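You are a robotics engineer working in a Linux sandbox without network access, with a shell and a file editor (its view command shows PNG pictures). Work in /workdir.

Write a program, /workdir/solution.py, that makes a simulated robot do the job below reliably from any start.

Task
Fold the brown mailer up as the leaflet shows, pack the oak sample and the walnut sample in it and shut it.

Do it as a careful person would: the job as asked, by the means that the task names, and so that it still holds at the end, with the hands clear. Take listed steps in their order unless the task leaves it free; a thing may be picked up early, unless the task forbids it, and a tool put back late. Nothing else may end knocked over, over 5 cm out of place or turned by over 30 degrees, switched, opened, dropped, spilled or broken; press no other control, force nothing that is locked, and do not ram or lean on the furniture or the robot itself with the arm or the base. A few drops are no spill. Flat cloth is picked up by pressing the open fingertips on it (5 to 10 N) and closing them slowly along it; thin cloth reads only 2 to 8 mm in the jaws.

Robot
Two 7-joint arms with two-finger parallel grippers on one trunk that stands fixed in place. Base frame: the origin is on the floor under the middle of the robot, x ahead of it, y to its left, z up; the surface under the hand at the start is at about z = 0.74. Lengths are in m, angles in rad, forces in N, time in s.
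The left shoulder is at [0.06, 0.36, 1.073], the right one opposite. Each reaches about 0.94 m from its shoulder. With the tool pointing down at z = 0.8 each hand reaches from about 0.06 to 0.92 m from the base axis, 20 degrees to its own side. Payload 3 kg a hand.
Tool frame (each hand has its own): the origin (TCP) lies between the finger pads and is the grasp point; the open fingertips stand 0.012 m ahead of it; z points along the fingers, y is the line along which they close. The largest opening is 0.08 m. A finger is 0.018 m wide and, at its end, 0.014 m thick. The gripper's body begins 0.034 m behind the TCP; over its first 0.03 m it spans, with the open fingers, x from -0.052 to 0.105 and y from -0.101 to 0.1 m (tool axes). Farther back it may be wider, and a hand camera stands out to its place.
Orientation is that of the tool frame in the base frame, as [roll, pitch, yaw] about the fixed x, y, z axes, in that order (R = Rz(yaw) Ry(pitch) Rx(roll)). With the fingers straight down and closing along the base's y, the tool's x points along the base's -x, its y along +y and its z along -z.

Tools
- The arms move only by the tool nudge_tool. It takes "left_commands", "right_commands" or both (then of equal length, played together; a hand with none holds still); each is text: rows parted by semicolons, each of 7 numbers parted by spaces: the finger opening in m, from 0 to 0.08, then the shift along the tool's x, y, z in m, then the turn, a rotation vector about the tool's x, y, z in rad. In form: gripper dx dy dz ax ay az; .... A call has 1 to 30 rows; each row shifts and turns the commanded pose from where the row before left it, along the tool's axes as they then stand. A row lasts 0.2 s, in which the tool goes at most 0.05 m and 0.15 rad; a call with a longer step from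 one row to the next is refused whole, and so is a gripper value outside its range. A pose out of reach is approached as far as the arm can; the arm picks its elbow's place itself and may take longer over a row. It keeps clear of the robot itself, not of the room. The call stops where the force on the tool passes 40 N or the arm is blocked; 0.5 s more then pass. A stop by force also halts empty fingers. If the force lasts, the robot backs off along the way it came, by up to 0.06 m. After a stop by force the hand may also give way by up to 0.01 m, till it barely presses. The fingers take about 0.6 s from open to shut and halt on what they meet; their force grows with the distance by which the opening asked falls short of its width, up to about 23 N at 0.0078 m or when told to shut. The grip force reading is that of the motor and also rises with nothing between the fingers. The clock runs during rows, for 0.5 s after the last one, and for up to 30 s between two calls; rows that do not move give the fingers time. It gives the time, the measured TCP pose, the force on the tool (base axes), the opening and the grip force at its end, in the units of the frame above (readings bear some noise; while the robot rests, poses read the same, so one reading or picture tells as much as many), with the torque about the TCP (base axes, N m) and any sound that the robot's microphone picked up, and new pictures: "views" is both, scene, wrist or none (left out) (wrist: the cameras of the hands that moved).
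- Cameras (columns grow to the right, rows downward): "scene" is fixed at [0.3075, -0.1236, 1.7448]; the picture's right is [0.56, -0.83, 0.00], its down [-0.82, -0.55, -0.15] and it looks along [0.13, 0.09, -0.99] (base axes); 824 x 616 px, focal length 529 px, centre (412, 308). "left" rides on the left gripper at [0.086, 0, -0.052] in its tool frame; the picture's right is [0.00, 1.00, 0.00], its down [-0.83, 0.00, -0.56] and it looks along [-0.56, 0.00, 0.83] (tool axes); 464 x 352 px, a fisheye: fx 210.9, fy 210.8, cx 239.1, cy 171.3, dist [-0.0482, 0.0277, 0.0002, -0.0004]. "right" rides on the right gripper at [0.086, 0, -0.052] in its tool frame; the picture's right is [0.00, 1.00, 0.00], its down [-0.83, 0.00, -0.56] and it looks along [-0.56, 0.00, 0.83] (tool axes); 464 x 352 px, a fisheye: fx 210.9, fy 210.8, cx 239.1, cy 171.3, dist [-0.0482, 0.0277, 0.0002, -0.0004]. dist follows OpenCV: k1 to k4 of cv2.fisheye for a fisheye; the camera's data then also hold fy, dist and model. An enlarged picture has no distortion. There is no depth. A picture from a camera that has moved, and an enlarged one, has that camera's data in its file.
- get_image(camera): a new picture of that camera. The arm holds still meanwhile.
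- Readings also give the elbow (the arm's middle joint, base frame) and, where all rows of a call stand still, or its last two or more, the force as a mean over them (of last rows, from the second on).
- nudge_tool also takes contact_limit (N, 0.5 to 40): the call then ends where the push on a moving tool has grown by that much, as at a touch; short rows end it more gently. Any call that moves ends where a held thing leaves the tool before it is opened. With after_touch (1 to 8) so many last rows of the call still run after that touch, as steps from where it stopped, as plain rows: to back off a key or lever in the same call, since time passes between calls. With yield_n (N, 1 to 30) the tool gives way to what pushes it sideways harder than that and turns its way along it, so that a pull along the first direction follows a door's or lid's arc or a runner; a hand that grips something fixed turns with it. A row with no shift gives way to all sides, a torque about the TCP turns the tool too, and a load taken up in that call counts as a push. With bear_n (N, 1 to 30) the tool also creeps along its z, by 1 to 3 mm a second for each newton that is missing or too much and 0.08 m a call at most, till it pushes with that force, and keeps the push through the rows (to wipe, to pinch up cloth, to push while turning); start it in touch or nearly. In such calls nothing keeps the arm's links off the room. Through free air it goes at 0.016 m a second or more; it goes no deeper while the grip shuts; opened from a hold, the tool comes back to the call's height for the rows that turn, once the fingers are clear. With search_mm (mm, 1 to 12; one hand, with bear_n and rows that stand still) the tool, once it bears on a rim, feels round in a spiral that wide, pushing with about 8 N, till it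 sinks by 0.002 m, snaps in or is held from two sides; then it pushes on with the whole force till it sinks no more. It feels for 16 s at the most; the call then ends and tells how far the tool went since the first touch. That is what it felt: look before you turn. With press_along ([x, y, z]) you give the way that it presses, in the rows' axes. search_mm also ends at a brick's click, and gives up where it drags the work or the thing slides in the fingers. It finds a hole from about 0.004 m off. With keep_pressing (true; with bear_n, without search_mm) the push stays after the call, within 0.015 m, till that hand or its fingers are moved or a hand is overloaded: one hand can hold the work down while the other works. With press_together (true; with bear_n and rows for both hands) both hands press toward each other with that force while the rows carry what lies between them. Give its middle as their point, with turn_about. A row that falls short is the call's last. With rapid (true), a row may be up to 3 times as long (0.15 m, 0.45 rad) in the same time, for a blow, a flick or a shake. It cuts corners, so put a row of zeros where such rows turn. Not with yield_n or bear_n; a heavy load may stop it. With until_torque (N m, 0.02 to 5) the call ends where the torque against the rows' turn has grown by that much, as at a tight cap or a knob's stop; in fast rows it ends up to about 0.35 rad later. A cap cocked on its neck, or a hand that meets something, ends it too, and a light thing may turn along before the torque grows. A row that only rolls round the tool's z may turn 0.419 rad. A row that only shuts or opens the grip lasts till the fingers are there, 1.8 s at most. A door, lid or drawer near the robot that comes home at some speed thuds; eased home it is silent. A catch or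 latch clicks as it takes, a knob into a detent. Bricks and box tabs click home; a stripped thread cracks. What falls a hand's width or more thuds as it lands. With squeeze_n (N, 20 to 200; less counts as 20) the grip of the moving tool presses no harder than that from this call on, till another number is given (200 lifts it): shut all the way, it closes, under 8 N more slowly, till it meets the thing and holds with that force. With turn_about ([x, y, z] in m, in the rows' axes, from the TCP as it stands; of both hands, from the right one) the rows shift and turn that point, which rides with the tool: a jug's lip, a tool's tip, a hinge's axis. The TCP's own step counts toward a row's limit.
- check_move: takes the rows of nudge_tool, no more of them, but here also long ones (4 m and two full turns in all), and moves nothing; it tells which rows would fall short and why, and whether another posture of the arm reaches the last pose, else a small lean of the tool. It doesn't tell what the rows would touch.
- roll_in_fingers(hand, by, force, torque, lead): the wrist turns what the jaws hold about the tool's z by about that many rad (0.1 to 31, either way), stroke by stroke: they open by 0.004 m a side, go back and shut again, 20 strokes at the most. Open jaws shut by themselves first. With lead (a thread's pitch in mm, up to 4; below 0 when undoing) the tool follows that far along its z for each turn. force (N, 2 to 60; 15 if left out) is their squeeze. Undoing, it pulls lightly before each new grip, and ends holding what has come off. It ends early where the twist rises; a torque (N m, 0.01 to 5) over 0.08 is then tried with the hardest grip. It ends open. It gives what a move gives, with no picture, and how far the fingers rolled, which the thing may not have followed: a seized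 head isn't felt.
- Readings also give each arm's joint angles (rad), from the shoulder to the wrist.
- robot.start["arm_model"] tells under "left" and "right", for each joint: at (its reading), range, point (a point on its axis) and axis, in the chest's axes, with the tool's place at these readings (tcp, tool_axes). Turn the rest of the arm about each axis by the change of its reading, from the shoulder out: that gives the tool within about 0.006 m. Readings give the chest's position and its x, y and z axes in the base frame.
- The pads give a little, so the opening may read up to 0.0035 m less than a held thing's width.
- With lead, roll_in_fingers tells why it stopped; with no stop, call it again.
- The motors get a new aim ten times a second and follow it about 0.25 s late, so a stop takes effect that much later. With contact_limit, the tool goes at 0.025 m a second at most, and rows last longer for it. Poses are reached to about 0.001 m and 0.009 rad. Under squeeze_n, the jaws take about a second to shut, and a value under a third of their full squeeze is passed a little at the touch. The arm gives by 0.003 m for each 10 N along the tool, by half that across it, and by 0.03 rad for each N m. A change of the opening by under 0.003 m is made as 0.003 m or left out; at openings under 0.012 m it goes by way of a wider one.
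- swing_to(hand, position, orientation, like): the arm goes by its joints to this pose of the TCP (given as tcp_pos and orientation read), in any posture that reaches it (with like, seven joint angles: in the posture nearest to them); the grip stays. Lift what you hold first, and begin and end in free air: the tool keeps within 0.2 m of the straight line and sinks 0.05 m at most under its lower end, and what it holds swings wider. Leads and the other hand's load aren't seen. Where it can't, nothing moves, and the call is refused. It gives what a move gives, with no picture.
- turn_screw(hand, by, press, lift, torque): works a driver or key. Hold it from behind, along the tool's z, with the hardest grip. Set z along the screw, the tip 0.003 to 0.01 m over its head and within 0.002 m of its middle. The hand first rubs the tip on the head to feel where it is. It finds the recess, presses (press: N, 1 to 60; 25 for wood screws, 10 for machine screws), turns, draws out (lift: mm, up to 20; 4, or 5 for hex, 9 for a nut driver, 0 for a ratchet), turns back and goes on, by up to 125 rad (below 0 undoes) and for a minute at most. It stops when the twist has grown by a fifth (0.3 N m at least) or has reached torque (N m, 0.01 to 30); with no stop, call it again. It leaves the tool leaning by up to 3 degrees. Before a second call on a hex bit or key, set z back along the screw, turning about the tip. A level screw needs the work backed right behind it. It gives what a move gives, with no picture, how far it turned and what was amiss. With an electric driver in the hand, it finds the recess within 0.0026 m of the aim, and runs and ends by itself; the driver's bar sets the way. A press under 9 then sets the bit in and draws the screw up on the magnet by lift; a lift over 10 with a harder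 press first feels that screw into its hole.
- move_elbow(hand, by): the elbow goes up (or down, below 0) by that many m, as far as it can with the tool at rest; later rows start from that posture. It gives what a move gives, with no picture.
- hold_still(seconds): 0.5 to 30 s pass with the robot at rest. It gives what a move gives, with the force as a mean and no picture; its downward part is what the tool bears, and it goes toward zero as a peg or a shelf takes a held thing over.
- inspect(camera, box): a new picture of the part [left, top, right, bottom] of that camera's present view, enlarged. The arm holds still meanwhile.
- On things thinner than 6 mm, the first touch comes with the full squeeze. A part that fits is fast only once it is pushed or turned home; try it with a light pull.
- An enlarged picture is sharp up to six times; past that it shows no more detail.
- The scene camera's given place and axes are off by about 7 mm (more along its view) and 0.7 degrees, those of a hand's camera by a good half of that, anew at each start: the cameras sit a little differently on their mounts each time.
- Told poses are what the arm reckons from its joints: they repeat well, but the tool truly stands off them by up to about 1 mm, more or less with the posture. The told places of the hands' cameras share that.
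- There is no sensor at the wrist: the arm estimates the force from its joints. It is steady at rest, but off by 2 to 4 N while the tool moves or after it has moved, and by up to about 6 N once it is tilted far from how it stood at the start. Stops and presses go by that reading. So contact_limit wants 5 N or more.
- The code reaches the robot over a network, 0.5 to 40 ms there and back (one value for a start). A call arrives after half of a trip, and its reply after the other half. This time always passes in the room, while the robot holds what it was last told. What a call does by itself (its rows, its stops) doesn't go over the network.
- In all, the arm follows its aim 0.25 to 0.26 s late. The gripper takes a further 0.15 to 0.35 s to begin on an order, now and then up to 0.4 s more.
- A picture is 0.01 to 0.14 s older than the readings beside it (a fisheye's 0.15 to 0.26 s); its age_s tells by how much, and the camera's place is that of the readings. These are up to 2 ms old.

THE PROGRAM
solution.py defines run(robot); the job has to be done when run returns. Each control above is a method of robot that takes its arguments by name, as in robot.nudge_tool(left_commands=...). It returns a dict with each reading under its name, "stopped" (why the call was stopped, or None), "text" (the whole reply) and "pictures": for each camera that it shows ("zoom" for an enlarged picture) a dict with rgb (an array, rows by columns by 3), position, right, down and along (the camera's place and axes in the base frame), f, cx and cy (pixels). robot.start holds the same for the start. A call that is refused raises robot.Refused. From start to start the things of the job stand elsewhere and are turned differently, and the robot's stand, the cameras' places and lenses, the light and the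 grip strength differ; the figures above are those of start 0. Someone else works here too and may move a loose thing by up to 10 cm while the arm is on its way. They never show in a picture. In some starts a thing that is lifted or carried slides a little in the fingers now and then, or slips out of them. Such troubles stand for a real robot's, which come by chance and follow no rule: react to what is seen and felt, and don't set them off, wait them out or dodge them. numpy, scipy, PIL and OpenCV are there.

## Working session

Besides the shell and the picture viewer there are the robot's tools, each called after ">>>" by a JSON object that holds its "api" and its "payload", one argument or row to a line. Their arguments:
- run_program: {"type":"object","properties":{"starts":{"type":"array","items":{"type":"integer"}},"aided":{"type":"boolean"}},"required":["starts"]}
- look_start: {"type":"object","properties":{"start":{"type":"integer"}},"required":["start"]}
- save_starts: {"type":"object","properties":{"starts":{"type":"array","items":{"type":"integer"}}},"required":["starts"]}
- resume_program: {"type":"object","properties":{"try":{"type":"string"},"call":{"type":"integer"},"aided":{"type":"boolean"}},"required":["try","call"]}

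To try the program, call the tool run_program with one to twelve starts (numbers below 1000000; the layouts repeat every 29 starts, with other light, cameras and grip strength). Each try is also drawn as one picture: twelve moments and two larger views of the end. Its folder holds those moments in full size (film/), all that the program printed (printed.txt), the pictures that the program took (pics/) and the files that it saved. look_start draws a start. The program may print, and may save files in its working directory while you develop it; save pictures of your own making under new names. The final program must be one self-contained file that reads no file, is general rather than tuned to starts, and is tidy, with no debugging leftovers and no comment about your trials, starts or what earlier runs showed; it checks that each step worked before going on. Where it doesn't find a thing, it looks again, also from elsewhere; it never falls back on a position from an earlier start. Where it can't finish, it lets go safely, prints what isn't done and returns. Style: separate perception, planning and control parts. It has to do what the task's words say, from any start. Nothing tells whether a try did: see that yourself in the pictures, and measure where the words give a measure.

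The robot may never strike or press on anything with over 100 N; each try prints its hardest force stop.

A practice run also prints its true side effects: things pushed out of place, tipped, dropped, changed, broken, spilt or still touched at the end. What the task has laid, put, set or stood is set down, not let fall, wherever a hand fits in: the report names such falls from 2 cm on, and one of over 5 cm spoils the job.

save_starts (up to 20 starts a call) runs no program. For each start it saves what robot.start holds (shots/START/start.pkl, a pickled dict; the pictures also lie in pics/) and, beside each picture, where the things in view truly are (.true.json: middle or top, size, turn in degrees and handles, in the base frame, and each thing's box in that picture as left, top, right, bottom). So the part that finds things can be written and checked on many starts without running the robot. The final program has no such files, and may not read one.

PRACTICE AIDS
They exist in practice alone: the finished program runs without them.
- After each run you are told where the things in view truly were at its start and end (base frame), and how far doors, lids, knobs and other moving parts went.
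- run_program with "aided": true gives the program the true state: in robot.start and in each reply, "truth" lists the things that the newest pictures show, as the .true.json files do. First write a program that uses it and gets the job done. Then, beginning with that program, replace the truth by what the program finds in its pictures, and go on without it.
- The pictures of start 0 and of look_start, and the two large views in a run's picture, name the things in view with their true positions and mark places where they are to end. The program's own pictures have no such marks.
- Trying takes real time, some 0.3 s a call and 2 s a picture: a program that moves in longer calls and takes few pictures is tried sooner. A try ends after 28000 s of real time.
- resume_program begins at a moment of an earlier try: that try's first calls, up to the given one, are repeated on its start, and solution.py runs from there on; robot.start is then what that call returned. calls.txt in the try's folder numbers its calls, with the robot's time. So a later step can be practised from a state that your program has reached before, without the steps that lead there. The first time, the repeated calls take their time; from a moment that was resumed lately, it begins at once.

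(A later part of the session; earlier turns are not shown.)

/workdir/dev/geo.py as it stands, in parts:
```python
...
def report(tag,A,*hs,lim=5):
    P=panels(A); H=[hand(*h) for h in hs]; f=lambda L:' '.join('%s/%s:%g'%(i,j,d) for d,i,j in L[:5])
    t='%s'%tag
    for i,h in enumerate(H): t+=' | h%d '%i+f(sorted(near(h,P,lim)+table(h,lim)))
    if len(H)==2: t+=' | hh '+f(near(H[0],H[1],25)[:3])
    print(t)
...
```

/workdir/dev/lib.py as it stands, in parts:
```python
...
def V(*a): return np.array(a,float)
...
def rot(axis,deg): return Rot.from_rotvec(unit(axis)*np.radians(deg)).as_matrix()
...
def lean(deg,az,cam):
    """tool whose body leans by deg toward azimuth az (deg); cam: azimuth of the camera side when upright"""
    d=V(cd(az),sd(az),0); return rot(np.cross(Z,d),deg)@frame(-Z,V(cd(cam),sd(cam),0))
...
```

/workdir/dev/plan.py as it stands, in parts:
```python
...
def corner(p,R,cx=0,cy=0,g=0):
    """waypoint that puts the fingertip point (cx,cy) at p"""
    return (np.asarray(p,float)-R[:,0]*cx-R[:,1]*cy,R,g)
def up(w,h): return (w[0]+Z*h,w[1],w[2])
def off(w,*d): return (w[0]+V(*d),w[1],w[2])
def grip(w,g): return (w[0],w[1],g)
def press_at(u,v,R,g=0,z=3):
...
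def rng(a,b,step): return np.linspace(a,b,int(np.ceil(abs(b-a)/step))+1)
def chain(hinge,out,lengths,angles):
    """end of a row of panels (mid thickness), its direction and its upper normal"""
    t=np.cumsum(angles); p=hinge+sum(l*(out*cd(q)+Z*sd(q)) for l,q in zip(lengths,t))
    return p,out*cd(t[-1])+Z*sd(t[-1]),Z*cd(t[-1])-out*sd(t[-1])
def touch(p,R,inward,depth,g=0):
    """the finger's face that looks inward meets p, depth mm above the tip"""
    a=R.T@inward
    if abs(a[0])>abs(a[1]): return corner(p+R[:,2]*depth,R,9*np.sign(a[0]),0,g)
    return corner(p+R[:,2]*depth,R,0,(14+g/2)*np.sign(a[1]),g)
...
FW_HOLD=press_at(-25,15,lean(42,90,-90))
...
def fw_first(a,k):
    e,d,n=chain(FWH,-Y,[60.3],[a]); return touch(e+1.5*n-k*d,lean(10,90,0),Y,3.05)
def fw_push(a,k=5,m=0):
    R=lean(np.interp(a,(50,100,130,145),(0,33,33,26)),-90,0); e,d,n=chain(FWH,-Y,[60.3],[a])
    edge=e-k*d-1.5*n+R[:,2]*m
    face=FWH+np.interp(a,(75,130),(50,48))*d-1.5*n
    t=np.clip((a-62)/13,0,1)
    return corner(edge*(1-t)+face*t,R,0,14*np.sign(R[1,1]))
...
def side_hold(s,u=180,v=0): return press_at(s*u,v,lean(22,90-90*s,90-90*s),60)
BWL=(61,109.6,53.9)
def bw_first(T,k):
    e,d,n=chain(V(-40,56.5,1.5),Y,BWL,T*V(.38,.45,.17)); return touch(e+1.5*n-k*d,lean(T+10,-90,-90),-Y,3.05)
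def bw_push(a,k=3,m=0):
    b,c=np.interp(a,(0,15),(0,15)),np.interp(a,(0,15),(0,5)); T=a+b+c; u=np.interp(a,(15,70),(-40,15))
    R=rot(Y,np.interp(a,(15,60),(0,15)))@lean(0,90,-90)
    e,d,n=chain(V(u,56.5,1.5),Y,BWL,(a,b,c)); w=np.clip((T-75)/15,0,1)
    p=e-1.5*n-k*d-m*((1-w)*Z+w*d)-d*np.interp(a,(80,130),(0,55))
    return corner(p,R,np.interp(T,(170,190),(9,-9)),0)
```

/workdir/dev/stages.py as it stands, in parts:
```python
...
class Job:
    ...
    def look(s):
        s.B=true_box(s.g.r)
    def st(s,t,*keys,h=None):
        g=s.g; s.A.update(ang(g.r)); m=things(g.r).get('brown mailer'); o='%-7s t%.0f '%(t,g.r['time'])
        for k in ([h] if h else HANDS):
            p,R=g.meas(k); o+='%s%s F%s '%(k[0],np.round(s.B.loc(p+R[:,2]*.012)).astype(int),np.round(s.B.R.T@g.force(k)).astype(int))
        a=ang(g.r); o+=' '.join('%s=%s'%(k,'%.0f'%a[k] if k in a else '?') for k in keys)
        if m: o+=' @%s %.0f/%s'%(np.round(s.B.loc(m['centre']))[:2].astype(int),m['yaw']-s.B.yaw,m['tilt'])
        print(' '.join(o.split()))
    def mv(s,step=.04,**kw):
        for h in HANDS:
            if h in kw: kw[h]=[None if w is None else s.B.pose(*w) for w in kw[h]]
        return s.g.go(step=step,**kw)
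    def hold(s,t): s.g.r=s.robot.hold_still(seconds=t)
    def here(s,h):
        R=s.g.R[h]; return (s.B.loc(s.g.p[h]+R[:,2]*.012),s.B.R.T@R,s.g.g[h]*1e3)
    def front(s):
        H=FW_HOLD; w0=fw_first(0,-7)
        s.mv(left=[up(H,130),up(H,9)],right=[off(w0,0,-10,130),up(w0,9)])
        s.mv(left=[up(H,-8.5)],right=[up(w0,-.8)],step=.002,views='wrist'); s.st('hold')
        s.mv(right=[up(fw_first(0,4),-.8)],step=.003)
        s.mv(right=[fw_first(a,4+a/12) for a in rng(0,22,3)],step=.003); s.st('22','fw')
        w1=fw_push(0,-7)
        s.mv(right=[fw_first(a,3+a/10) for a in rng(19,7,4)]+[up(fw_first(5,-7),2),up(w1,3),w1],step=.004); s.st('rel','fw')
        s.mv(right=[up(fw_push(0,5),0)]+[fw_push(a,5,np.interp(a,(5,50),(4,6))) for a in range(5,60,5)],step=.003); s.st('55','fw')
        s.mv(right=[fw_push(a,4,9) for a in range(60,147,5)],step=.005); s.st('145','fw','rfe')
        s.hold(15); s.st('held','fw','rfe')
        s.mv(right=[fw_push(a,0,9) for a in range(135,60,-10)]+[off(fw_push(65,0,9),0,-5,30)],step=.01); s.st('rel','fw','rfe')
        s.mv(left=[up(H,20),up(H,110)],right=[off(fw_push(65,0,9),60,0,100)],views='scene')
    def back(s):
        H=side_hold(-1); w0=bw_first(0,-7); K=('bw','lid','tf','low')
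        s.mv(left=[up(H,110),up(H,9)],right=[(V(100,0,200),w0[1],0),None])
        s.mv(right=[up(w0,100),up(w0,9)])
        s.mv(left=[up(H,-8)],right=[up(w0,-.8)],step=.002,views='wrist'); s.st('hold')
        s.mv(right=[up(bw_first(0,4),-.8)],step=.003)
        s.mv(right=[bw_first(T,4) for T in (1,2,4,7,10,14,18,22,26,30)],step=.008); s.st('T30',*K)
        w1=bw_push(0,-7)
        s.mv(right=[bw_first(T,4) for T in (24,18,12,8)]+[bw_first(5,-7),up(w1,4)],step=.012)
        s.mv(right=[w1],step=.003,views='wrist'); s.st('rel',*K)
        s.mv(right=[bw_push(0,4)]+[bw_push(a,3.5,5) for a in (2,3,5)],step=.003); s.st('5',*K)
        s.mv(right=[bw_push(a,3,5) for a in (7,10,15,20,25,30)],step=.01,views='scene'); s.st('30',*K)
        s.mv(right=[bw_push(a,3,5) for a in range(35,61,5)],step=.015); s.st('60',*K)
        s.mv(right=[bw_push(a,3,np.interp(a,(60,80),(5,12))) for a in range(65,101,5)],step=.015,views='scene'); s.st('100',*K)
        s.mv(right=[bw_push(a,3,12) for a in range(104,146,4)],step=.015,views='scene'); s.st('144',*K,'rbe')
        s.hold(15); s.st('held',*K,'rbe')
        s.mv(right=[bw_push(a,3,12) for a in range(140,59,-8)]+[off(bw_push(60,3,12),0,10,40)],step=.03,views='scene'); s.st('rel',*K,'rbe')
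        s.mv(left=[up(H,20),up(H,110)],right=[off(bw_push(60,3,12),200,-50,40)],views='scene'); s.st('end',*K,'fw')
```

>>> {"api": "resume_program", "payload": {
  "try": "036_start0",
  "call": 13,
  "aided": true
}}

```text
start 0: the program ran to its end; ended at 96 s after 26 calls; force stops 0; side effects: mailer left inner is still touched; picture: runs/038_start0/film.png
truly, at the start (base frame, m): brown mailer middle [0.397, 0.05, 0.741], turned -93.0 degrees; oak sample middle [0.394, -0.258, 0.748], turned 83.0 degrees; brown mailer inside top [0.401, 0.05, 0.743], turned -93.0 degrees; walnut sample middle [0.621, -0.184, 0.748], turned -27.0 degrees; brown mailer left lid wing middle [0.576, 0.144, 0.741], turned to 0.0 degrees (shut 90.0, open 0.0); brown mailer left back ear middle [0.49, 0.159, 0.741], turned to 0.0 degrees (shut 90.0, open 0.0); brown mailer lid middle [0.569, 0.039, 0.741], turned to -0.0 degrees (shut 90.0, open 0.0); brown mailer back wall middle [0.484, 0.045, 0.741], turned to -0.0 degrees (shut 90.0, open 0.0); brown mailer tuck flap middle [0.651, 0.034, 0.741], turned to -0.0 degrees (shut 90.0, open 0.0); brown mailer left outer wall middle [0.405, 0.174, 0.741], turned to -0.0 degrees (shut 90.0, open 0.0); brown mailer left wall top middle [0.407, 0.207, 0.741], turned to 0.0 degrees (shut 90.0, open 0.0); brown mailer left inner wall middle [0.409, 0.241, 0.741], turned to 0.0 degrees (shut 90.0, open 0.0); end bracket middle [0.525, -0.438, 0.757], turned 5.0 degrees; brown mailer right lid wing middle [0.564, -0.065, 0.741], turned to 0.0 degrees (shut 90.0, open 0.0); brown mailer right back ear middle [0.476, -0.07, 0.741], turned to 0.0 degrees (shut 90.0, open 0.0); brown mailer left front ear middle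 [0.319, 0.17, 0.741], turned to -0.0 degrees (shut 90.0, open 0.0)
truly, at the end (base frame, m): brown mailer middle [0.4, 0.049, 0.742], turned -92.0 degrees; oak sample middle [0.394, -0.258, 0.748], turned 83.0 degrees; brown mailer inside top [0.404, 0.049, 0.743], turned -92.0 degrees; walnut sample middle [0.621, -0.184, 0.748], turned -27.0 degrees; brown mailer left inner wall middle [0.407, 0.24, 0.741], turned to 0.3 degrees (shut 90.0, open 0.0); brown mailer left wall top middle [0.406, 0.207, 0.741], turned to -0.3 degrees (shut 90.0, open 0.0); brown mailer left outer wall middle [0.405, 0.173, 0.742], turned to -0.0 degrees (shut 90.0, open 0.0); brown mailer tuck flap middle [0.654, 0.04, 0.742], turned to 1.2 degrees (shut 90.0, open 0.0); brown mailer left front ear middle [0.342, 0.166, 0.77], turned to -1.4 degrees (shut 90.0, open 0.0); brown mailer left back ear middle [0.49, 0.161, 0.742], turned to 0.5 degrees (shut 90.0, open 0.0); brown mailer lid middle [0.573, 0.043, 0.742], turned to 0.1 degrees (shut 90.0, open 0.0); brown mailer left lid wing middle [0.577, 0.148, 0.742], turned to 0.1 degrees (shut 90.0, open 0.0); mailer leaflet middle [0.861, 0.013, 0.873], turned -87.0 degrees; brown mailer front wall middle [0.339, 0.051, 0.771], turned to 80.2 degrees (shut 90.0, open 0.0); brown mailer back wall middle [0.487, 0.046, 0.742], turned to -0.0 degrees (shut 90.0, open 0.0); red sanding drum middle [0.543, 0.443, 0.75], turned 90.0 degrees
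truly, parts that move: brown mailer left lid wing turns from 90 (shut) to 0 (open) degrees: 0 at the start, 0 to 0.1 on the way, 0.1 at the end; brown mailer left back ear turns from 90 (shut) to 0 (open) degrees: 0 at the start, 0 to 0.5 on the way, 0.5 at the end; brown mailer lid turns from 90 (shut) to 0 (open) degrees: -0 at the start, -0 to 13 on the way, 0.1 at the end; brown mailer back wall turns from 90 (shut) to 0 (open) degrees: -0 at the start, -0.1 to 9.8 on the way, -0 at the end; brown mailer tuck flap turns from 90 (shut) to 0 (open) degrees: -0 at the start, -0 to 5.5 on the way, 1.2 at the end; brown mailer left outer wall turns from 90 (shut) to 0 (open) degrees: -0 at the start, -0.1 to 0.6 on the way, -0 at the end; brown mailer left wall top turns from 90 (shut) to 0 (open) degrees: 0 at the start, -0.3 to 0 on the way, -0.3 at the end; brown mailer left inner wall turns from 90 (shut) to 0 (open) degrees: 0 at the start, 0 to 0.3 on the way, 0.3 at the end
5 (-0.7 z-0.7|0.0 h0.6 a0.2|7 1)(-1.3 z8.2|-0.1 h8.8 a3.1|6 -1)(-3.7 z27.3|-1.7 h28.4 a9.8|5 1)(-5.8 z44.0|-4.6 h44.6 a16.0|5 -0)(-10.7 z60.5|-9.0 h61.3 a21.8|6 2)(-16.8 z75.4|-14.2 h75.9 a27.3|6 1)(7.5 z15.0|0.0 h0.9 a1.1|-1 1)
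5 (-0.9 z1.4|0.0 h2.7 a1.7|6 1)(-1.5 z9.3|-0.2 h10.4 a4.0|5 0)(-3.5 z29.4|-2.1 h30.8 a10.9|6 1)(-6.5 z45.1|-5.0 h46.4 a16.4|6 1)(-11.4 z61.2|-9.1 h62.0 a21.3|4 1)(-17.1 z76.3|-14.7 h77.3 a27.5|5 3)(6.7 z15.8|0.0 h0.9 a1.1|-1 1)
4 (-1.2 z0.6|0.0 h1.3 a1.2|5 0)(-1.4 z9.6|-0.2 h10.2 a3.9|4 -1)(-3.3 z28.7|-1.9 h29.8 a10.2|2 2)(-6.4 z45.1|-4.8 h46.0 a15.9|5 1)(-10.3 z61.6|-9.2 h62.3 a21.7|5 1)(-16.2 z77.2|-15.0 h78.1 a28.1|5 2)(6.6 z16.4|0.0 h1.4 a1.3|-1 1)
```

```bash
cd /workdir; python3 - <<'E'
import re
s=open('dev/plan.py').read()
a=s.index('def bw_first'); b=s.index('def bw_push')
s=s[:a]+'''def bw_first(T,k):
    A=[np.interp(T,(0,28,55),q) for q in ((0,10,29),(0,13,19),(0,5,7))]
    e,d,n=chain(V(-40,56.5,1.5),Y,BWL,A); return touch(e+1.5*n-k*d,lean(14+T*.3,-90,0),-Y,3.05)
'''+s[b:]
open('dev/plan.py','w').write(s)
s=open('dev/stages.py').read()
a=s.index('    def front')
s=s[:a]+'''    def front(s):
        H=FW_HOLD; w0=fw_first(0,-7)
        s.mv(left=[up(H,130),up(H,9)],right=[off(w0,0,-10,130),up(w0,9)])
        s.mv(left=[up(H,-4),off(H,0,-2,-8.5)],right=[up(w0,2),up(w0,-.8)],step=.002,views='wrist'); s.st('hold')
        s.mv(right=[up(fw_first(0,4),-.8)],step=.003)
        s.mv(right=[fw_first(a,4+min(a,15)/10) for a in rng(0,33,3)],step=.003); s.st('33','fw')
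        w1=fw_push(0,-7)
        s.mv(right=[fw_first(a,3+a/15) for a in rng(29,13,4)]+[fw_first(10,-7),up(w1,2)],step=.004); s.st('rel','fw')
        s.mv(right=[fw_push(a,5,np.interp(a,(10,50),(8,6))) for a in range(10,60,5)],step=.003); s.st('55','fw')
        s.mv(right=[fw_push(a,4,9) for a in range(60,151,5)],step=.005); s.st('150','fw','rfe')
        s.hold(15); s.st('held','fw','rfe')
        s.mv(right=[fw_push(a,0,9) for a in range(135,60,-10)]+[off(fw_push(65,0,9),0,-5,30)],step=.01); s.st('rel','fw','rfe')
        s.mv(left=[up(H,20),up(H,110)],right=[off(fw_push(65,0,9),60,0,100)],views='scene')
    def back(s):
        H=side_hold(-1); w0=bw_first(0,-7); K=('bw','lid','tf','low')
        s.mv(left=[up(H,110),up(H,9)],right=[(V(60,100,130),w0[1],0),off(w0,0,-20,100)])
        s.mv(right=[up(w0,9)])
        s.mv(left=[up(H,-8)],right=[up(w0,-.8)],step=.002,views='wrist'); s.st('hold')
        s.mv(right=[up(bw_first(0,5),-.8)],step=.003)
        s.mv(right=[bw_first(T,4.5) for T in (1,2,4,7,10,14,18,22,26,30,35,40,45,50,55)],step=.01); s.st('T55',*K)
        s.mv(right=[bw_first(T,4) for T in (48,41,34,27)]+[bw_first(22,0),bw_first(20,-9)],step=.015,views='wrist'); s.st('rel',*K)
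        w1=bw_push(7,-12,18)
        s.mv(right=[off(bw_first(20,-9),0,-20,50),off(w1,0,-10,70),w1],views='wrist'); s.st('seat',*K)
        s.mv(right=[bw_push(a,3,18) for a in (8,10,15,20,25,30)],step=.01,views='scene'); s.st('30',*K)
        s.mv(right=[bw_push(a,3,15) for a in range(35,61,5)],step=.015); s.st('60',*K)
        s.mv(right=[bw_push(a,3,12) for a in range(65,101,5)],step=.015,views='scene'); s.st('100',*K)
        s.mv(right=[bw_push(a,3,12) for a in range(104,146,4)],step=.015,views='scene'); s.st('144',*K,'rbe')
        s.hold(15); s.st('held',*K,'rbe')
        s.mv(right=[bw_push(a,3,12) for a in range(140,59,-8)]+[off(bw_push(60,3,12),0,10,40)],step=.03,views='scene'); s.st('rel',*K,'rbe')
        s.mv(left=[up(H,20),up(H,110)],right=[off(bw_push(60,3,12),200,-50,40)],views='scene'); s.st('end',*K,'fw')
'''
open('dev/stages.py','w').write(s)
E
cat > solution.py <<'E'
import sys; sys.path.insert(0,'/workdir/dev')
from stages import *
def run(robot):
    j=Job(robot); j.front(); j.look(); j.back()
E
```

```text
(no output)
```

>>> {"api": "run_program", "payload": {
  "starts": [0],
  "aided": true
}}

```text
start 0: the program ran to its end; ended at 100 s after 24 calls; force stops 0; side effects: none; picture: runs/039_start0/film.png
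truly, at the start (base frame, m): brown mailer middle [0.397, 0.05, 0.741], turned -93.0 degrees; oak sample middle [0.394, -0.258, 0.748], turned 83.0 degrees; brown mailer inside top [0.401, 0.05, 0.743], turned -93.0 degrees; walnut sample middle [0.621, -0.184, 0.748], turned -27.0 degrees; brown mailer left lid wing middle [0.576, 0.144, 0.741], turned to 0.0 degrees (shut 90.0, open 0.0); brown mailer left back ear middle [0.49, 0.159, 0.741], turned to 0.0 degrees (shut 90.0, open 0.0); brown mailer lid middle [0.569, 0.039, 0.741], turned to -0.0 degrees (shut 90.0, open 0.0); brown mailer back wall middle [0.484, 0.045, 0.741], turned to -0.0 degrees (shut 90.0, open 0.0); brown mailer tuck flap middle [0.651, 0.034, 0.741], turned to -0.0 degrees (shut 90.0, open 0.0); brown mailer left outer wall middle [0.405, 0.174, 0.741], turned to -0.0 degrees (shut 90.0, open 0.0); brown mailer left wall top middle [0.407, 0.207, 0.741], turned to 0.0 degrees (shut 90.0, open 0.0); brown mailer left inner wall middle [0.409, 0.241, 0.741], turned to 0.0 degrees (shut 90.0, open 0.0); end bracket middle [0.525, -0.438, 0.757], turned 5.0 degrees; brown mailer right lid wing middle [0.564, -0.065, 0.741], turned to 0.0 degrees (shut 90.0, open 0.0); brown mailer right back ear middle [0.476, -0.07, 0.741], turned to 0.0 degrees (shut 90.0, open 0.0); brown mailer left front ear middle [0.319, 0.17, 0.741], turned to -0.0 degrees (shut 90.0, open 0.0)
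truly, at the end (base frame, m): brown mailer middle [0.398, 0.05, 0.742], turned -93.0 degrees; oak sample middle [0.394, -0.258, 0.748], turned 83.0 degrees; brown mailer inside top [0.402, 0.049, 0.744], turned -93.0 degrees; walnut sample middle [0.621, -0.184, 0.748], turned -27.0 degrees; brown mailer left inner wall middle [0.407, 0.241, 0.742], turned to 0.3 degrees (shut 90.0, open 0.0); brown mailer left wall top middle [0.405, 0.207, 0.742], turned to 0.2 degrees (shut 90.0, open 0.0); brown mailer left front ear middle [0.341, 0.167, 0.771], turned to -6.2 degrees (shut 90.0, open 0.0); brown mailer left outer wall middle [0.404, 0.173, 0.742], turned to -0.5 degrees (shut 90.0, open 0.0); brown mailer left back ear middle [0.489, 0.16, 0.742], turned to 1.4 degrees (shut 90.0, open 0.0); brown mailer front wall middle [0.339, 0.052, 0.772], turned to 84.8 degrees (shut 90.0, open 0.0); brown mailer left lid wing middle [0.575, 0.146, 0.748], turned to -0.0 degrees (shut 90.0, open 0.0); brown mailer back wall middle [0.485, 0.045, 0.742], turned to -0.6 degrees (shut 90.0, open 0.0); brown mailer right inner wall middle [0.389, -0.141, 0.742], turned to -0.1 degrees (shut 90.0, open 0.0); brown mailer right back ear middle [0.478, -0.069, 0.742], turned to -0.0 degrees (shut 90.0, open 0.0); brown mailer right wall top middle [0.39, -0.108, 0.742], turned to -0.1 degrees (shut 90.0, open 0.0); brown mailer right outer wall middle [0.392, -0.074, 0.742], turned to -0.2 degrees (shut 90.0, open 0.0)
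truly, parts that move: brown mailer left lid wing turns from 90 (shut) to 0 (open) degrees: 0 at the start, 0 to 0 on the way, -0 at the end; brown mailer left back ear turns from 90 (shut) to 0 (open) degrees: 0 at the start, 0 to 1.4 on the way, 1.4 at the end; brown mailer lid turns from 90 (shut) to 0 (open) degrees: -0 at the start, -0 to 7.2 on the way, 7.2 at the end; brown mailer back wall turns from 90 (shut) to 0 (open) degrees: -0 at the start, -1 to -0 on the way, -0.6 at the end; brown mailer tuck flap turns from 90 (shut) to 0 (open) degrees: -0 at the start, -0 to 0.5 on the way, 0.5 at the end; brown mailer left outer wall turns from 90 (shut) to 0 (open) degrees: -0 at the start, -0.9 to -0 on the way, -0.5 at the end; brown mailer left wall top turns from 90 (shut) to 0 (open) degrees: 0 at the start, -0.2 to 0.3 on the way, 0.2 at the end; brown mailer left inner wall turns from 90 (shut) to 0 (open) degrees: 0 at the start, 0 to 0.6 on the way, 0.3 at the end
hold t7 l[-25 15 9] F[ 0 3 26] r[ 41 -139 2] F[ 2 -1 2] @[0 0] 1/0
33 t11 l[-25 17 8] F[ 1 6 22] r[ 43 -120 31] F[ 5 -12 0] fw=28 @[1 3] 1/0
rel t14 l[-25 17 8] F[ 1 5 23] r[ 42 -138 2] F[ 2 -2 0] fw=10 @[1 3] 1/0
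55 t19 l[-25 17 8] F[ 2 6 22] r[ 42 -104 38] F[ 1 -5 1] fw=52 @[1 3] 2/0
150 t24 l[-25 17 8] F[ 1 6 22] r[ 41 -30 25] F[ 3 -7 10] fw=141 rfe=-11 @[1 3] 2/0
held t39 l[-25 17 8] F[ 1 6 22] r[ 41 -30 24] F[ 2 -5 9] fw=143 rfe=-17 @[1 3] 2/0
rel t42 l[-25 17 8] F[ 1 6 22] r[ 41 -100 74] F[ 2 -1 2] fw=85 rfe=-6 @[1 3] 2/0
hold t53 l[-180 -1 6] F[ 1 -1 28] r[-41 302 3] F[ 3 -1 4] @[0 0] 0/0
T55 t60 l[-180 -1 6] F[ 0 -2 29] r[-39 224 158] F[2 0 1] bw=-1 lid=7 tf=0 low=-1 @[ 0 -2] -1/0
rel t62 l[-181 -1 6] F[ 0 -2 29] r[-41 295 64] F[ 2 -3 -1] bw=-1 lid=7 tf=0 low=-1 @[ 0 -2] -1/0
seat t66 l[-181 -1 6] F[ 0 -2 28] r[-40 296 34] F[ 2 -1 0] bw=-1 lid=7 tf=0 low=-1 @[ 0 -2] -1/0
30 t69 l[-180 -1 6] F[-1 -2 29] r[-26 230 128] F[ 2 -1 0] bw=-1 lid=7 tf=0 low=-1 @[ 0 -2] -1/0
60 t72 l[-180 -1 6] F[ 0 -2 29] r[ 4 135 194] F[1 0 0] bw=-1 lid=7 tf=0 low=-1 @[ 0 -2] -1/0
100 t76 l[-180 -1 6] F[-1 -2 29] r[ 14 2 177] F[ 2 -1 1] bw=-1 lid=? tf=? low=-1 @[ 0 -2] -1/0
144 t79 l[-181 -1 6] F[ 0 -2 29] r[ 14 -69 73] F[ 2 -1 2] bw=-1 lid=? tf=? low=-1 rbe=-0 @[ 0 -2] -1/0
held t94 l[-180 -1 6] F[ 0 -2 29] r[ 14 -70 74] F[ 2 -1 2] bw=-1 lid=? tf=? low=-1 rbe=-0 @[ 0 -1] -1/0
rel t98 l[-180 -1 6] F[-1 -2 29] r[ 5 146 237] F[ 1 -3 1] bw=-1 lid=7 tf=0 low=-1 rbe=? @[ 0 -1] -1/0
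end t100 l[-181 -1 116] F[-1 3 0] r[204 85 237] F[-1 0 0] bw=-1 lid=? tf=? low=-0 fw=85 @[-1 -1] -1/0
```

```bash
cd /workdir; python3 - <<'E'
s=open('dev/plan.py').read()
a=s.index('def bw_first')
s=s[:a]+'''LID_HOLD=side_hold(-1,60,170)
def tf_first(a,k):
    e,d,n=chain(V(25,227.1,1.5),Y,[53.9],[a]); return touch(e+1.5*n-k*d,lean(14,-90,0),-Y,3.05)
def bw_push(a,k=0,m=10,t0=14):
    b=np.interp(a,(0,15,110,140),(0,13,13,7)); c=t0+np.interp(a,(0,15,110,140),(0,6,6,0)); u=np.interp(a,(15,70),(-40,15))
    lam=np.interp(a,(0,8),(8,28)); R=rot(Y,np.interp(a,(15,60),(0,12)))@lean(lam,90,-90)
    if a<=90:
        e,d,n=chain(V(u,56.5,1.5),Y,BWL,(a,b,c)); w=np.clip((a+b+c+lam-75)/15,0,1)
        p=e-1.5*n-k*Y+m*((1-w)*lean(lam,90,-90)[:,2]-w*d)
    else:
        s=m+np.interp(a,(90,135),(0,110))
        e,d,n=chain(V(u,56.5,1.5),Y,(61,109.6-max(0,s-53.9),max(0,53.9-s)),(a,b,c)); p=e-1.5*n
    return corner(p,R,9,0)
'''
open('dev/plan.py','w').write(s)
s=open('dev/stages.py').read()
a=s.index('    def back')
s=s[:a]+'''    def tuck(s):
        H=LID_HOLD; w0=tf_first(0,-7)
        s.mv(left=[up(H,110),up(H,9)],right=[(V(100,100,130),w0[1],0),off(w0,0,-20,100)])
        s.mv(right=[up(w0,9)])
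        s.mv(left=[up(H,-4),off(H,0,2,-8)],right=[up(w0,2),up(w0,-.8)],step=.002,views='wrist'); s.st('hold')
        s.mv(right=[up(tf_first(0,4),-.8)],step=.003)
        s.mv(right=[tf_first(a,4+min(a,15)/10) for a in rng(0,45,3)],step=.003); s.st('45','tf','lid')
        s.mv(right=[tf_first(a,3+a/20) for a in rng(41,17,4)]+[tf_first(14,-7)],step=.004); s.st('rel','tf','lid')
        s.mv(left=[up(H,10),up(H,90)],right=[off(tf_first(14,-7),0,0,20),off(tf_first(14,-7),0,-20,80)],views='wrist')
    def back(s):
        H=side_hold(-1); w0=bw_push(0,-8,11); K=('bw','lid','tf','low')
        s.mv(left=[up(H,90),up(H,9)],right=[off(w0,40,-10,90),up(w0,9)])
        s.mv(left=[up(H,-6)],right=[w0],step=.002,views='wrist'); s.st('hold',*K)
        s.mv(right=[bw_push(0,3,11)]+[bw_push(a,3,11) for a in (1,2,3,5)],step=.004); s.st('5',*K)
        s.mv(right=[bw_push(a,np.interp(a,(5,12),(3,0)),11) for a in (7,9,12,15,20,25,30)],step=.01,views='scene'); s.st('30',*K)
        s.mv(right=[bw_push(a,0,np.interp(a,(30,60),(11,20))) for a in range(35,61,5)],step=.015); s.st('60',*K)
        s.mv(right=[bw_push(a,0,20) for a in range(65,101,5)],step=.015,views='scene'); s.st('100',*K)
        s.mv(right=[bw_push(a,0,20) for a in range(104,149,4)],step=.015,views='scene'); s.st('148',*K,'rbe')
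        s.hold(15); s.st('held',*K,'rbe')
        s.mv(right=[bw_push(a,0,20) for a in range(140,59,-8)]+[off(bw_push(60,0,20),0,10,40)],step=.03,views='scene'); s.st('rel',*K,'rbe')
        s.mv(left=[up(H,20),up(H,110)],right=[off(bw_push(60,0,20),200,-50,40)],views='scene'); s.st('end',*K,'fw')
'''
open('dev/stages.py','w').write(s)
E
cat > solution.py <<'E'
import sys; sys.path.insert(0,'/workdir/dev')
from stages import *
def run(robot):
    j=Job(robot); j.tuck(); j.look(); j.back()
E
cat runs/039_start0/calls.txt | tr '\n' ';' | cut -c1-300; cd dev;  python3 - <<'E'
from geo import *; from plan import *
for a in (0,45): report('tf %d'%a,dict(fw=85,tf=a),tf_first(a,0),LID_HOLD)
for a in (0,5,15,30,50,70,90,110,130,146): report('bw %d'%a,dict(fw=85,bw=a,lid=np.interp(a,(0,15,110,140),(0,13,13,7)),tf=14+np.interp(a,(0,15,110,140),(0,6,6,0))),bw_push(a,0,11 if a<40 else 20),side_hold(-1))
E
```

```text
1 4.3 s nudge_tool;2 6.9 s nudge_tool;3 8.2 s nudge_tool;4 11.2 s nudge_tool;5 14.1 s nudge_tool;6 19.2 s nudge_tool;7 23.8 s nudge_tool;8 39.3 s hold_still;9 42.5 s nudge_tool;10 44.2 s nudge_tool;11 49.0 s nudge_tool;12 50.2 s nudge_tool;13 52.6 s nudge_tool;14 53.9 s nudge_tool;15 59.5 s nudge_to
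tf 0 | h0 tip+/table:0 tip+/tf:0 tip-/table:3.4 | h1 tip+/lid:0 tip-/lid:0 tip+/table:3 tip-/table:3 | hh 
tf 45 | h0 tip+/tf:-1.5 | h1 tip+/lid:0 tip-/lid:0 tip+/table:3 tip-/table:3 | hh 
bw 0 | h0 tip+/table:-0.3 tip-/table:-0.3 tip+/tf:0 tip-/tf:0 dia+/tf:2.2 | h1 tip+/liw:0 tip-/liw:0 tip+/table:3 tip-/table:3 | hh 
bw 5 | h0 tip+/tf:-0 tip-/tf:-0 dia+/tf:3.6 dia-/tf:3.6 | h1 tip+/liw:0 tip-/liw:0 tip+/table:3 tip-/table:3 | hh 
bw 15 | h0 tip+/tf:-0.2 tip-/tf:-0.2 dia+/tf:4.8 dia-/tf:4.8 | h1 tip+/liw:0 tip-/liw:0 tip+/table:3 tip-/table:3 | hh 
bw 30 | h0 tip+/tf:-0.4 tip-/tf:-0 dia-/tf:4.1 dia+/tf:5 | h1 tip+/liw:0 tip-/liw:0 tip+/table:3 tip-/table:3 | hh 
bw 50 | h0 tip+/tf:-0.3 tip-/tf:0 | h1 tip+/liw:0 tip-/liw:0 tip+/table:3 tip-/table:3 | hh 
bw 70 | h0 tip-/tf:-0.7 tip+/tf:0 | h1 tip+/liw:0 tip-/liw:0 tip+/table:3 tip-/table:3 | hh 
bw 90 | h0 tip-/tf:-1.6 tip+/tf:0 | h1 tip+/liw:0 tip-/liw:0 tip+/table:3 tip-/table:3 | hh 
bw 110 | h0 tip-/lid:-1.7 tip+/lid:-0.1 | h1 tip+/liw:0 tip-/liw:0 tip+/table:3 tip-/table:3 | hh 
bw 130 | h0 tip-/lid:-2.3 tip+/lid:-0.1 | h1 tip+/liw:0 tip-/liw:0 tip+/table:3 tip-/table:3 | hh 
bw 146 | h0 tip-/lid:-2.8 tip+/lid:-0.2 | h1 tip+/liw:0 tip-/liw:0 tip+/table:3 tip-/table:3 | hh 
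```

>>> {"api": "resume_program", "payload": {
  "try": "039_start0",
  "call": 10,
  "aided": true
}}

```text
start 0: the program ran to its end; ended at 72 s after 11 calls; force stops 0; side effects: mailer flap is still touched; mailer left inner is still touched; picture: runs/040_start0/film.png
truly, at the start (base frame, m): brown mailer middle [0.397, 0.05, 0.741], turned -93.0 degrees; oak sample middle [0.394, -0.258, 0.748], turned 83.0 degrees; brown mailer inside top [0.401, 0.05, 0.743], turned -93.0 degrees; walnut sample middle [0.621, -0.184, 0.748], turned -27.0 degrees; brown mailer left lid wing middle [0.576, 0.144, 0.741], turned to 0.0 degrees (shut 90.0, open 0.0); brown mailer left back ear middle [0.49, 0.159, 0.741], turned to 0.0 degrees (shut 90.0, open 0.0); brown mailer lid middle [0.569, 0.039, 0.741], turned to -0.0 degrees (shut 90.0, open 0.0); brown mailer back wall middle [0.484, 0.045, 0.741], turned to -0.0 degrees (shut 90.0, open 0.0); brown mailer tuck flap middle [0.651, 0.034, 0.741], turned to -0.0 degrees (shut 90.0, open 0.0); brown mailer left outer wall middle [0.405, 0.174, 0.741], turned to -0.0 degrees (shut 90.0, open 0.0); brown mailer left wall top middle [0.407, 0.207, 0.741], turned to 0.0 degrees (shut 90.0, open 0.0); brown mailer left inner wall middle [0.409, 0.241, 0.741], turned to 0.0 degrees (shut 90.0, open 0.0); end bracket middle [0.525, -0.438, 0.757], turned 5.0 degrees; brown mailer right lid wing middle [0.564, -0.065, 0.741], turned to 0.0 degrees (shut 90.0, open 0.0); brown mailer right back ear middle [0.476, -0.07, 0.741], turned to 0.0 degrees (shut 90.0, open 0.0); brown mailer left front ear middle [0.319, 0.17, 0.741], turned to -0.0 degrees (shut 90.0, open 0.0)
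truly, at the end (base frame, m): brown mailer middle [0.395, 0.05, 0.742], turned -94.0 degrees; oak sample middle [0.394, -0.258, 0.748], turned 83.0 degrees; brown mailer inside top [0.399, 0.05, 0.743], turned -94.0 degrees; walnut sample middle [0.621, -0.184, 0.748], turned -27.0 degrees; brown mailer left inner wall middle [0.408, 0.241, 0.741], turned to 0.2 degrees (shut 90.0, open 0.0); brown mailer left wall top middle [0.406, 0.208, 0.741], turned to -0.2 degrees (shut 90.0, open 0.0); brown mailer tuck flap middle [0.644, 0.033, 0.767], turned to 29.7 degrees (shut 90.0, open 0.0); brown mailer left outer wall middle [0.404, 0.174, 0.742], turned to -0.0 degrees (shut 90.0, open 0.0); brown mailer left front ear middle [0.341, 0.169, 0.77], turned to -6.2 degrees (shut 90.0, open 0.0); brown mailer left back ear middle [0.489, 0.159, 0.742], turned to 0.1 degrees (shut 90.0, open 0.0); brown mailer lid middle [0.567, 0.038, 0.747], turned to 3.7 degrees (shut 90.0, open 0.0); brown mailer left lid wing middle [0.575, 0.143, 0.747], turned to 0.2 degrees (shut 90.0, open 0.0); brown mailer right lid wing middle [0.561, -0.066, 0.747], turned to 0.0 degrees (shut 90.0, open 0.0); mailer leaflet middle [0.861, 0.013, 0.873], turned -87.0 degrees; brown mailer front wall middle [0.336, 0.054, 0.772], turned to 84.9 degrees (shut 90.0, open 0.0); brown mailer back wall middle [0.482, 0.044, 0.742], turned to 1.0 degrees (shut 90.0, open 0.0)
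truly, parts that move: brown mailer left lid wing turns from 90 (shut) to 0 (open) degrees: 0 at the start, 0 to 0.2 on the way, 0.2 at the end; brown mailer left back ear turns from 90 (shut) to 0 (open) degrees: 0 at the start, 0 to 0.1 on the way, 0.1 at the end; brown mailer lid turns from 90 (shut) to 0 (open) degrees: -0 at the start, -0 to 3.7 on the way, 3.7 at the end; brown mailer back wall turns from 90 (shut) to 0 (open) degrees: -0 at the start, -0 to 1.1 on the way, 1 at the end; brown mailer tuck flap turns from 90 (shut) to 0 (open) degrees: -0 at the start, -0 to 43.4 on the way, 29.7 at the end; brown mailer left outer wall turns from 90 (shut) to 0 (open) degrees: -0 at the start, -0 to -0 on the way, -0 at the end; brown mailer left wall top turns from 90 (shut) to 0 (open) degrees: 0 at the start, -0.2 to 0 on the way, -0.2 at the end; brown mailer left inner wall turns from 90 (shut) to 0 (open) degrees: 0 at the start, 0 to 0.2 on the way, 0.2 at the end
hold t53 l[-60 170 6] F[-2 -6 24] r[ 25 303 4] F[ 3 -2 2] @[0 0] 0/0
45 t58 l[-59 170 6] F[-1 -7 25] r[ 28 279 41] F[5 8 4] tf=43 lid=0 @[-2 0] -1/0
rel t61 l[-59 170 6] F[-1 -6 24] r[ 25 300 20] F[ 2 -2 0] tf=18 lid=0 @[-1 0] -1/0
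hold t68 l[-181 0 6] F[-1 -1 18] r[-39 296 2] F[ 2 -2 2] bw=-0 lid=0 tf=18 low=-0 @[0 0] -0/0
5 t72 l[-180 -1 6] F[ 0 -3 18] r[-34 275 26] F[0 2 2] bw=1 lid=4 tf=28 low=-0 @[ 0 -4] -1/0
NOTE ['right hand out of reach, approached as far as the arm can: row 1 (row 1: the arm is stretched; short by 0.005 m and 0.035 rad)']
```

```bash
cd /workdir; python3 - <<'E'
s=open('dev/plan.py').read()
s=s.replace("def grip(w,g)","M=np.diag([-1.,1,1])\ndef mirror(w): return (M@w[0],M@w[1]@np.diag([1.,-1,1]),w[2])\ndef grip(w,g)")
s=s.replace("t0=14","t0=18").replace("(0,6,6,0)","(0,9,9,0)").replace("lam=np.interp(a,(0,8),(8,28))","lam=np.interp(a,(20,70),(0,25))")
open('dev/plan.py','w').write(s)
s=open('dev/stages.py').read()
s=s.replace("    def hold(s,t)",'''    def do(s,side,work=None,hold=None,**kw):
        """paths are written for a worker on the right (side=1)"""
        f=(lambda w:w) if side>0 else mirror
        for h,ws in zip(('right','left')[::side],(work,hold)):
            if ws is not None: kw[h]=[None if w is None else f(w) for w in ws]
        return s.mv(**kw)
    def hold(s,t)''')
a=s.index('    def tuck')
t=s[a:].replace('s.mv(','s.do(-1,').replace('left=','hold=').replace('right=','work=').replace(',11)',',15)').replace("(11,20)","(15,20)").replace("'low'","'row'").replace("'rbe'","'lbe'")
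t=t.replace("work=[(V(100,100,130),w0[1],0),off","work=[(V(100,100,150),w0[1],0),off").replace("hold=[up(H,110),up(H,9)]","hold=[off(H,-60,-100,130),up(H,110)]").replace("s.do(-1,work=[up(w0,9)])","s.do(-1,work=[up(w0,9)],hold=[up(H,9)])")
open('dev/stages.py','w').write(s[:a]+t)
E
sed -n '/def tuck/,$p' dev/stages.py | head -12
```

```text
    def tuck(s):
        H=LID_HOLD; w0=tf_first(0,-7)
        s.do(-1,hold=[off(H,-60,-100,130),up(H,110)],work=[(V(100,100,150),w0[1],0),off(w0,0,-20,100)])
        s.do(-1,work=[up(w0,9)],hold=[up(H,9)])
        s.do(-1,hold=[up(H,-4),off(H,0,2,-8)],work=[up(w0,2),up(w0,-.8)],step=.002,views='wrist'); s.st('hold')
        s.do(-1,work=[up(tf_first(0,4),-.8)],step=.003)
        s.do(-1,work=[tf_first(a,4+min(a,15)/10) for a in rng(0,45,3)],step=.003); s.st('45','tf','lid')
        s.do(-1,work=[tf_first(a,3+a/20) for a in rng(41,17,4)]+[tf_first(14,-7)],step=.004); s.st('rel','tf','lid')
        s.do(-1,hold=[up(H,10),up(H,90)],work=[off(tf_first(14,-7),0,0,20),off(tf_first(14,-7),0,-20,80)],views='wrist')
    def back(s):
        H=side_hold(-1); w0=bw_push(0,-8,15); K=('bw','lid','tf','row')
        s.do(-1,hold=[up(H,90),up(H,9)],work=[off(w0,40,-10,90),up(w0,9)])
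```

>>> {"api": "resume_program", "payload": {
  "try": "039_start0",
  "call": 10,
  "aided": true
}}

```text
start 0: the program ran to its end; ended at 107 s after 17 calls; force stops 0; side effects: none; picture: runs/041_start0/film.png
truly, at the start (base frame, m): brown mailer middle [0.397, 0.05, 0.741], turned -93.0 degrees; oak sample middle [0.394, -0.258, 0.748], turned 83.0 degrees; brown mailer inside top [0.401, 0.05, 0.743], turned -93.0 degrees; walnut sample middle [0.621, -0.184, 0.748], turned -27.0 degrees; brown mailer left lid wing middle [0.576, 0.144, 0.741], turned to 0.0 degrees (shut 90.0, open 0.0); brown mailer left back ear middle [0.49, 0.159, 0.741], turned to 0.0 degrees (shut 90.0, open 0.0); brown mailer lid middle [0.569, 0.039, 0.741], turned to -0.0 degrees (shut 90.0, open 0.0); brown mailer back wall middle [0.484, 0.045, 0.741], turned to -0.0 degrees (shut 90.0, open 0.0); brown mailer tuck flap middle [0.651, 0.034, 0.741], turned to -0.0 degrees (shut 90.0, open 0.0); brown mailer left outer wall middle [0.405, 0.174, 0.741], turned to -0.0 degrees (shut 90.0, open 0.0); brown mailer left wall top middle [0.407, 0.207, 0.741], turned to 0.0 degrees (shut 90.0, open 0.0); brown mailer left inner wall middle [0.409, 0.241, 0.741], turned to 0.0 degrees (shut 90.0, open 0.0); end bracket middle [0.525, -0.438, 0.757], turned 5.0 degrees; brown mailer right lid wing middle [0.564, -0.065, 0.741], turned to 0.0 degrees (shut 90.0, open 0.0); brown mailer right back ear middle [0.476, -0.07, 0.741], turned to 0.0 degrees (shut 90.0, open 0.0); brown mailer left front ear middle [0.319, 0.17, 0.741], turned to -0.0 degrees (shut 90.0, open 0.0)
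truly, at the end (base frame, m): brown mailer middle [0.378, 0.046, 0.741], turned -85.0 degrees; oak sample middle [0.394, -0.258, 0.748], turned 83.0 degrees; brown mailer inside top [0.382, 0.046, 0.743], turned -85.0 degrees; walnut sample middle [0.621, -0.184, 0.748], turned -27.0 degrees; brown mailer right lid wing middle [0.457, -0.052, 0.857], turned to 0.1 degrees (shut 90.0, open 0.0); brown mailer right inner wall middle [0.395, -0.144, 0.741], turned to 0.1 degrees (shut 90.0, open 0.0); brown mailer right wall top middle [0.392, -0.111, 0.742], turned to -0.1 degrees (shut 90.0, open 0.0); brown mailer right back ear middle [0.449, -0.063, 0.77], turned to -0.7 degrees (shut 90.0, open 0.0); brown mailer right front ear middle [0.327, -0.074, 0.77], turned to -6.2 degrees (shut 90.0, open 0.0); brown mailer right outer wall middle [0.389, -0.078, 0.742], turned to 0.0 degrees (shut 90.0, open 0.0); brown mailer left lid wing middle [0.439, 0.156, 0.857], turned to 0.0 degrees (shut 90.0, open 0.0); brown mailer lid middle [0.448, 0.052, 0.857], turned to 1.4 degrees (shut 90.0, open 0.0); brown mailer tuck flap middle [0.449, 0.052, 0.938], turned to 16.0 degrees (shut 90.0, open 0.0); brown mailer back wall middle [0.438, 0.051, 0.772], turned to 82.6 degrees (shut 90.0, open 0.0); brown mailer front wall middle [0.319, 0.041, 0.772], turned to 84.8 degrees (shut 90.0, open 0.0); brown mailer left back ear middle [0.428, 0.166, 0.77], turned to -0.7 degrees (shut 90.0, open 0.0)
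truly, parts that move: brown mailer left lid wing turns from 90 (shut) to 0 (open) degrees: 0 at the start, 0 to 0 on the way, 0 at the end; brown mailer left back ear turns from 90 (shut) to 0 (open) degrees: 0 at the start, -10.3 to 0 on the way, -0.7 at the end; brown mailer lid turns from 90 (shut) to 0 (open) degrees: -0 at the start, -0 to 14.6 on the way, 1.4 at the end; brown mailer back wall turns from 90 (shut) to 0 (open) degrees: -0 at the start, -0 to 141 on the way, 82.6 at the end; brown mailer tuck flap turns from 90 (shut) to 0 (open) degrees: -0 at the start, -0 to 39.4 on the way, 16 at the end; brown mailer left outer wall turns from 90 (shut) to 0 (open) degrees: -0 at the start, -0 to -0 on the way, -0 at the end; brown mailer left wall top turns from 90 (shut) to 0 (open) degrees: 0 at the start, 0 to 0 on the way, -0 at the end; brown mailer left inner wall turns from 90 (shut) to 0 (open) degrees: 0 at the start, 0 to 0 on the way, 0 at the end
hold t54 l[-24 302 3] F[-3 1 4] r[ 60 172 6] F[ 4 -6 11] @[-1 2] 0/0
45 t59 l[-28 277 37] F[-5 10 1] r[ 60 171 6] F[ 5 -8 12] tf=39 lid=0 @[ 6 -3] 2/0
rel t62 l[-24 300 17] F[-2 -1 0] r[ 60 172 6] F[ 4 -6 11] tf=15 lid=0 @[ 5 -2] 2/0
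hold t69 l[ 40 296 0] F[-3 0 2] r[181 1 6] F[ 3 -4 11] bw=-0 lid=0 tf=15 row=-0 @[0 0] -1/0
5 t72 l[ 38 280 34] F[-2 6 -2] r[181 0 6] F[ 3 -3 11] bw=3 lid=5 tf=23 row=-0 @[ 0 -1] 0/0
30 t76 l[ 25 218 140] F[ 0 4 -1] r[180 0 6] F[ 1 -2 10] bw=26 lid=15 tf=26 row=-3 @[-1 -9] 2/1
60 t79 l[ -5 124 189] F[1 4 0] r[180 0 6] F[ 1 -2 10] bw=56 lid=12 tf=22 row=-2 @[ -2 -19] 5/1
100 t82 l[-15 5 167] F[1 5 3] r[180 0 6] F[ 1 -4 12] bw=98 lid=9 tf=17 row=-0 @[ -2 -19] 5/0
148 t85 l[-14 -16 49] F[0 4 8] r[180 0 6] F[ 1 -2 10] bw=139 lid=10 tf=? row=0 lbe=-3 @[ -2 -19] 5/0
held t101 l[-14 -17 48] F[1 3 6] r[180 0 6] F[ 0 -3 10] bw=141 lid=7 tf=? row=0 lbe=-10 @[ -2 -19] 5/0
rel t104 l[ -5 134 229] F[-1 1 -2] r[180 1 6] F[ 1 -3 11] bw=83 lid=1 tf=16 row=0 lbe=-1 @[ -2 -19] 5/0
end t107 l[-205 74 230] F[1 4 1] r[181 0 118] F[ 0 -2 0] bw=83 lid=1 tf=16 row=0 fw=85 @[ -2 -19] 5/0
```

```bash
cd /workdir; ls runs/041_start0/film runs/041_start0/pics | tr '\n' ' '; python3 - <<'E'
from PIL import Image
im=Image.open('/workdir/runs/041_start0/film.png'); print(im.size)
w,h=im.size
im.crop((0,int(h*.55),w,h)).resize((1200,int(1200*(h*.45)/w))).save('/tmp/m.png')
E
```

```text
runs/041_start0/film: 00_42s.png 01_44s.png 02_50s.png 03_62s.png 04_67s.png 05_72s.png 06_76s.png 07_82s.png 08_85s.png 09_104s.png 10_107s.png 11_107s.png  runs/041_start0/pics: 016_scene.json 016_scene.png 020_left.json 020_left.png 020_right.json 020_right.png 026_left.json 026_left.png 026_right.json 026_right.png 029_left.json 029_left.png 029_right.json 029_right.png 032_scene.json 032_scene.png 034_scene.json 034_scene.png 035_scene.json 035_scene.png 038_scene.json 038_scene.png 039_scene.json 039_scene.png (1280, 1000)
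```

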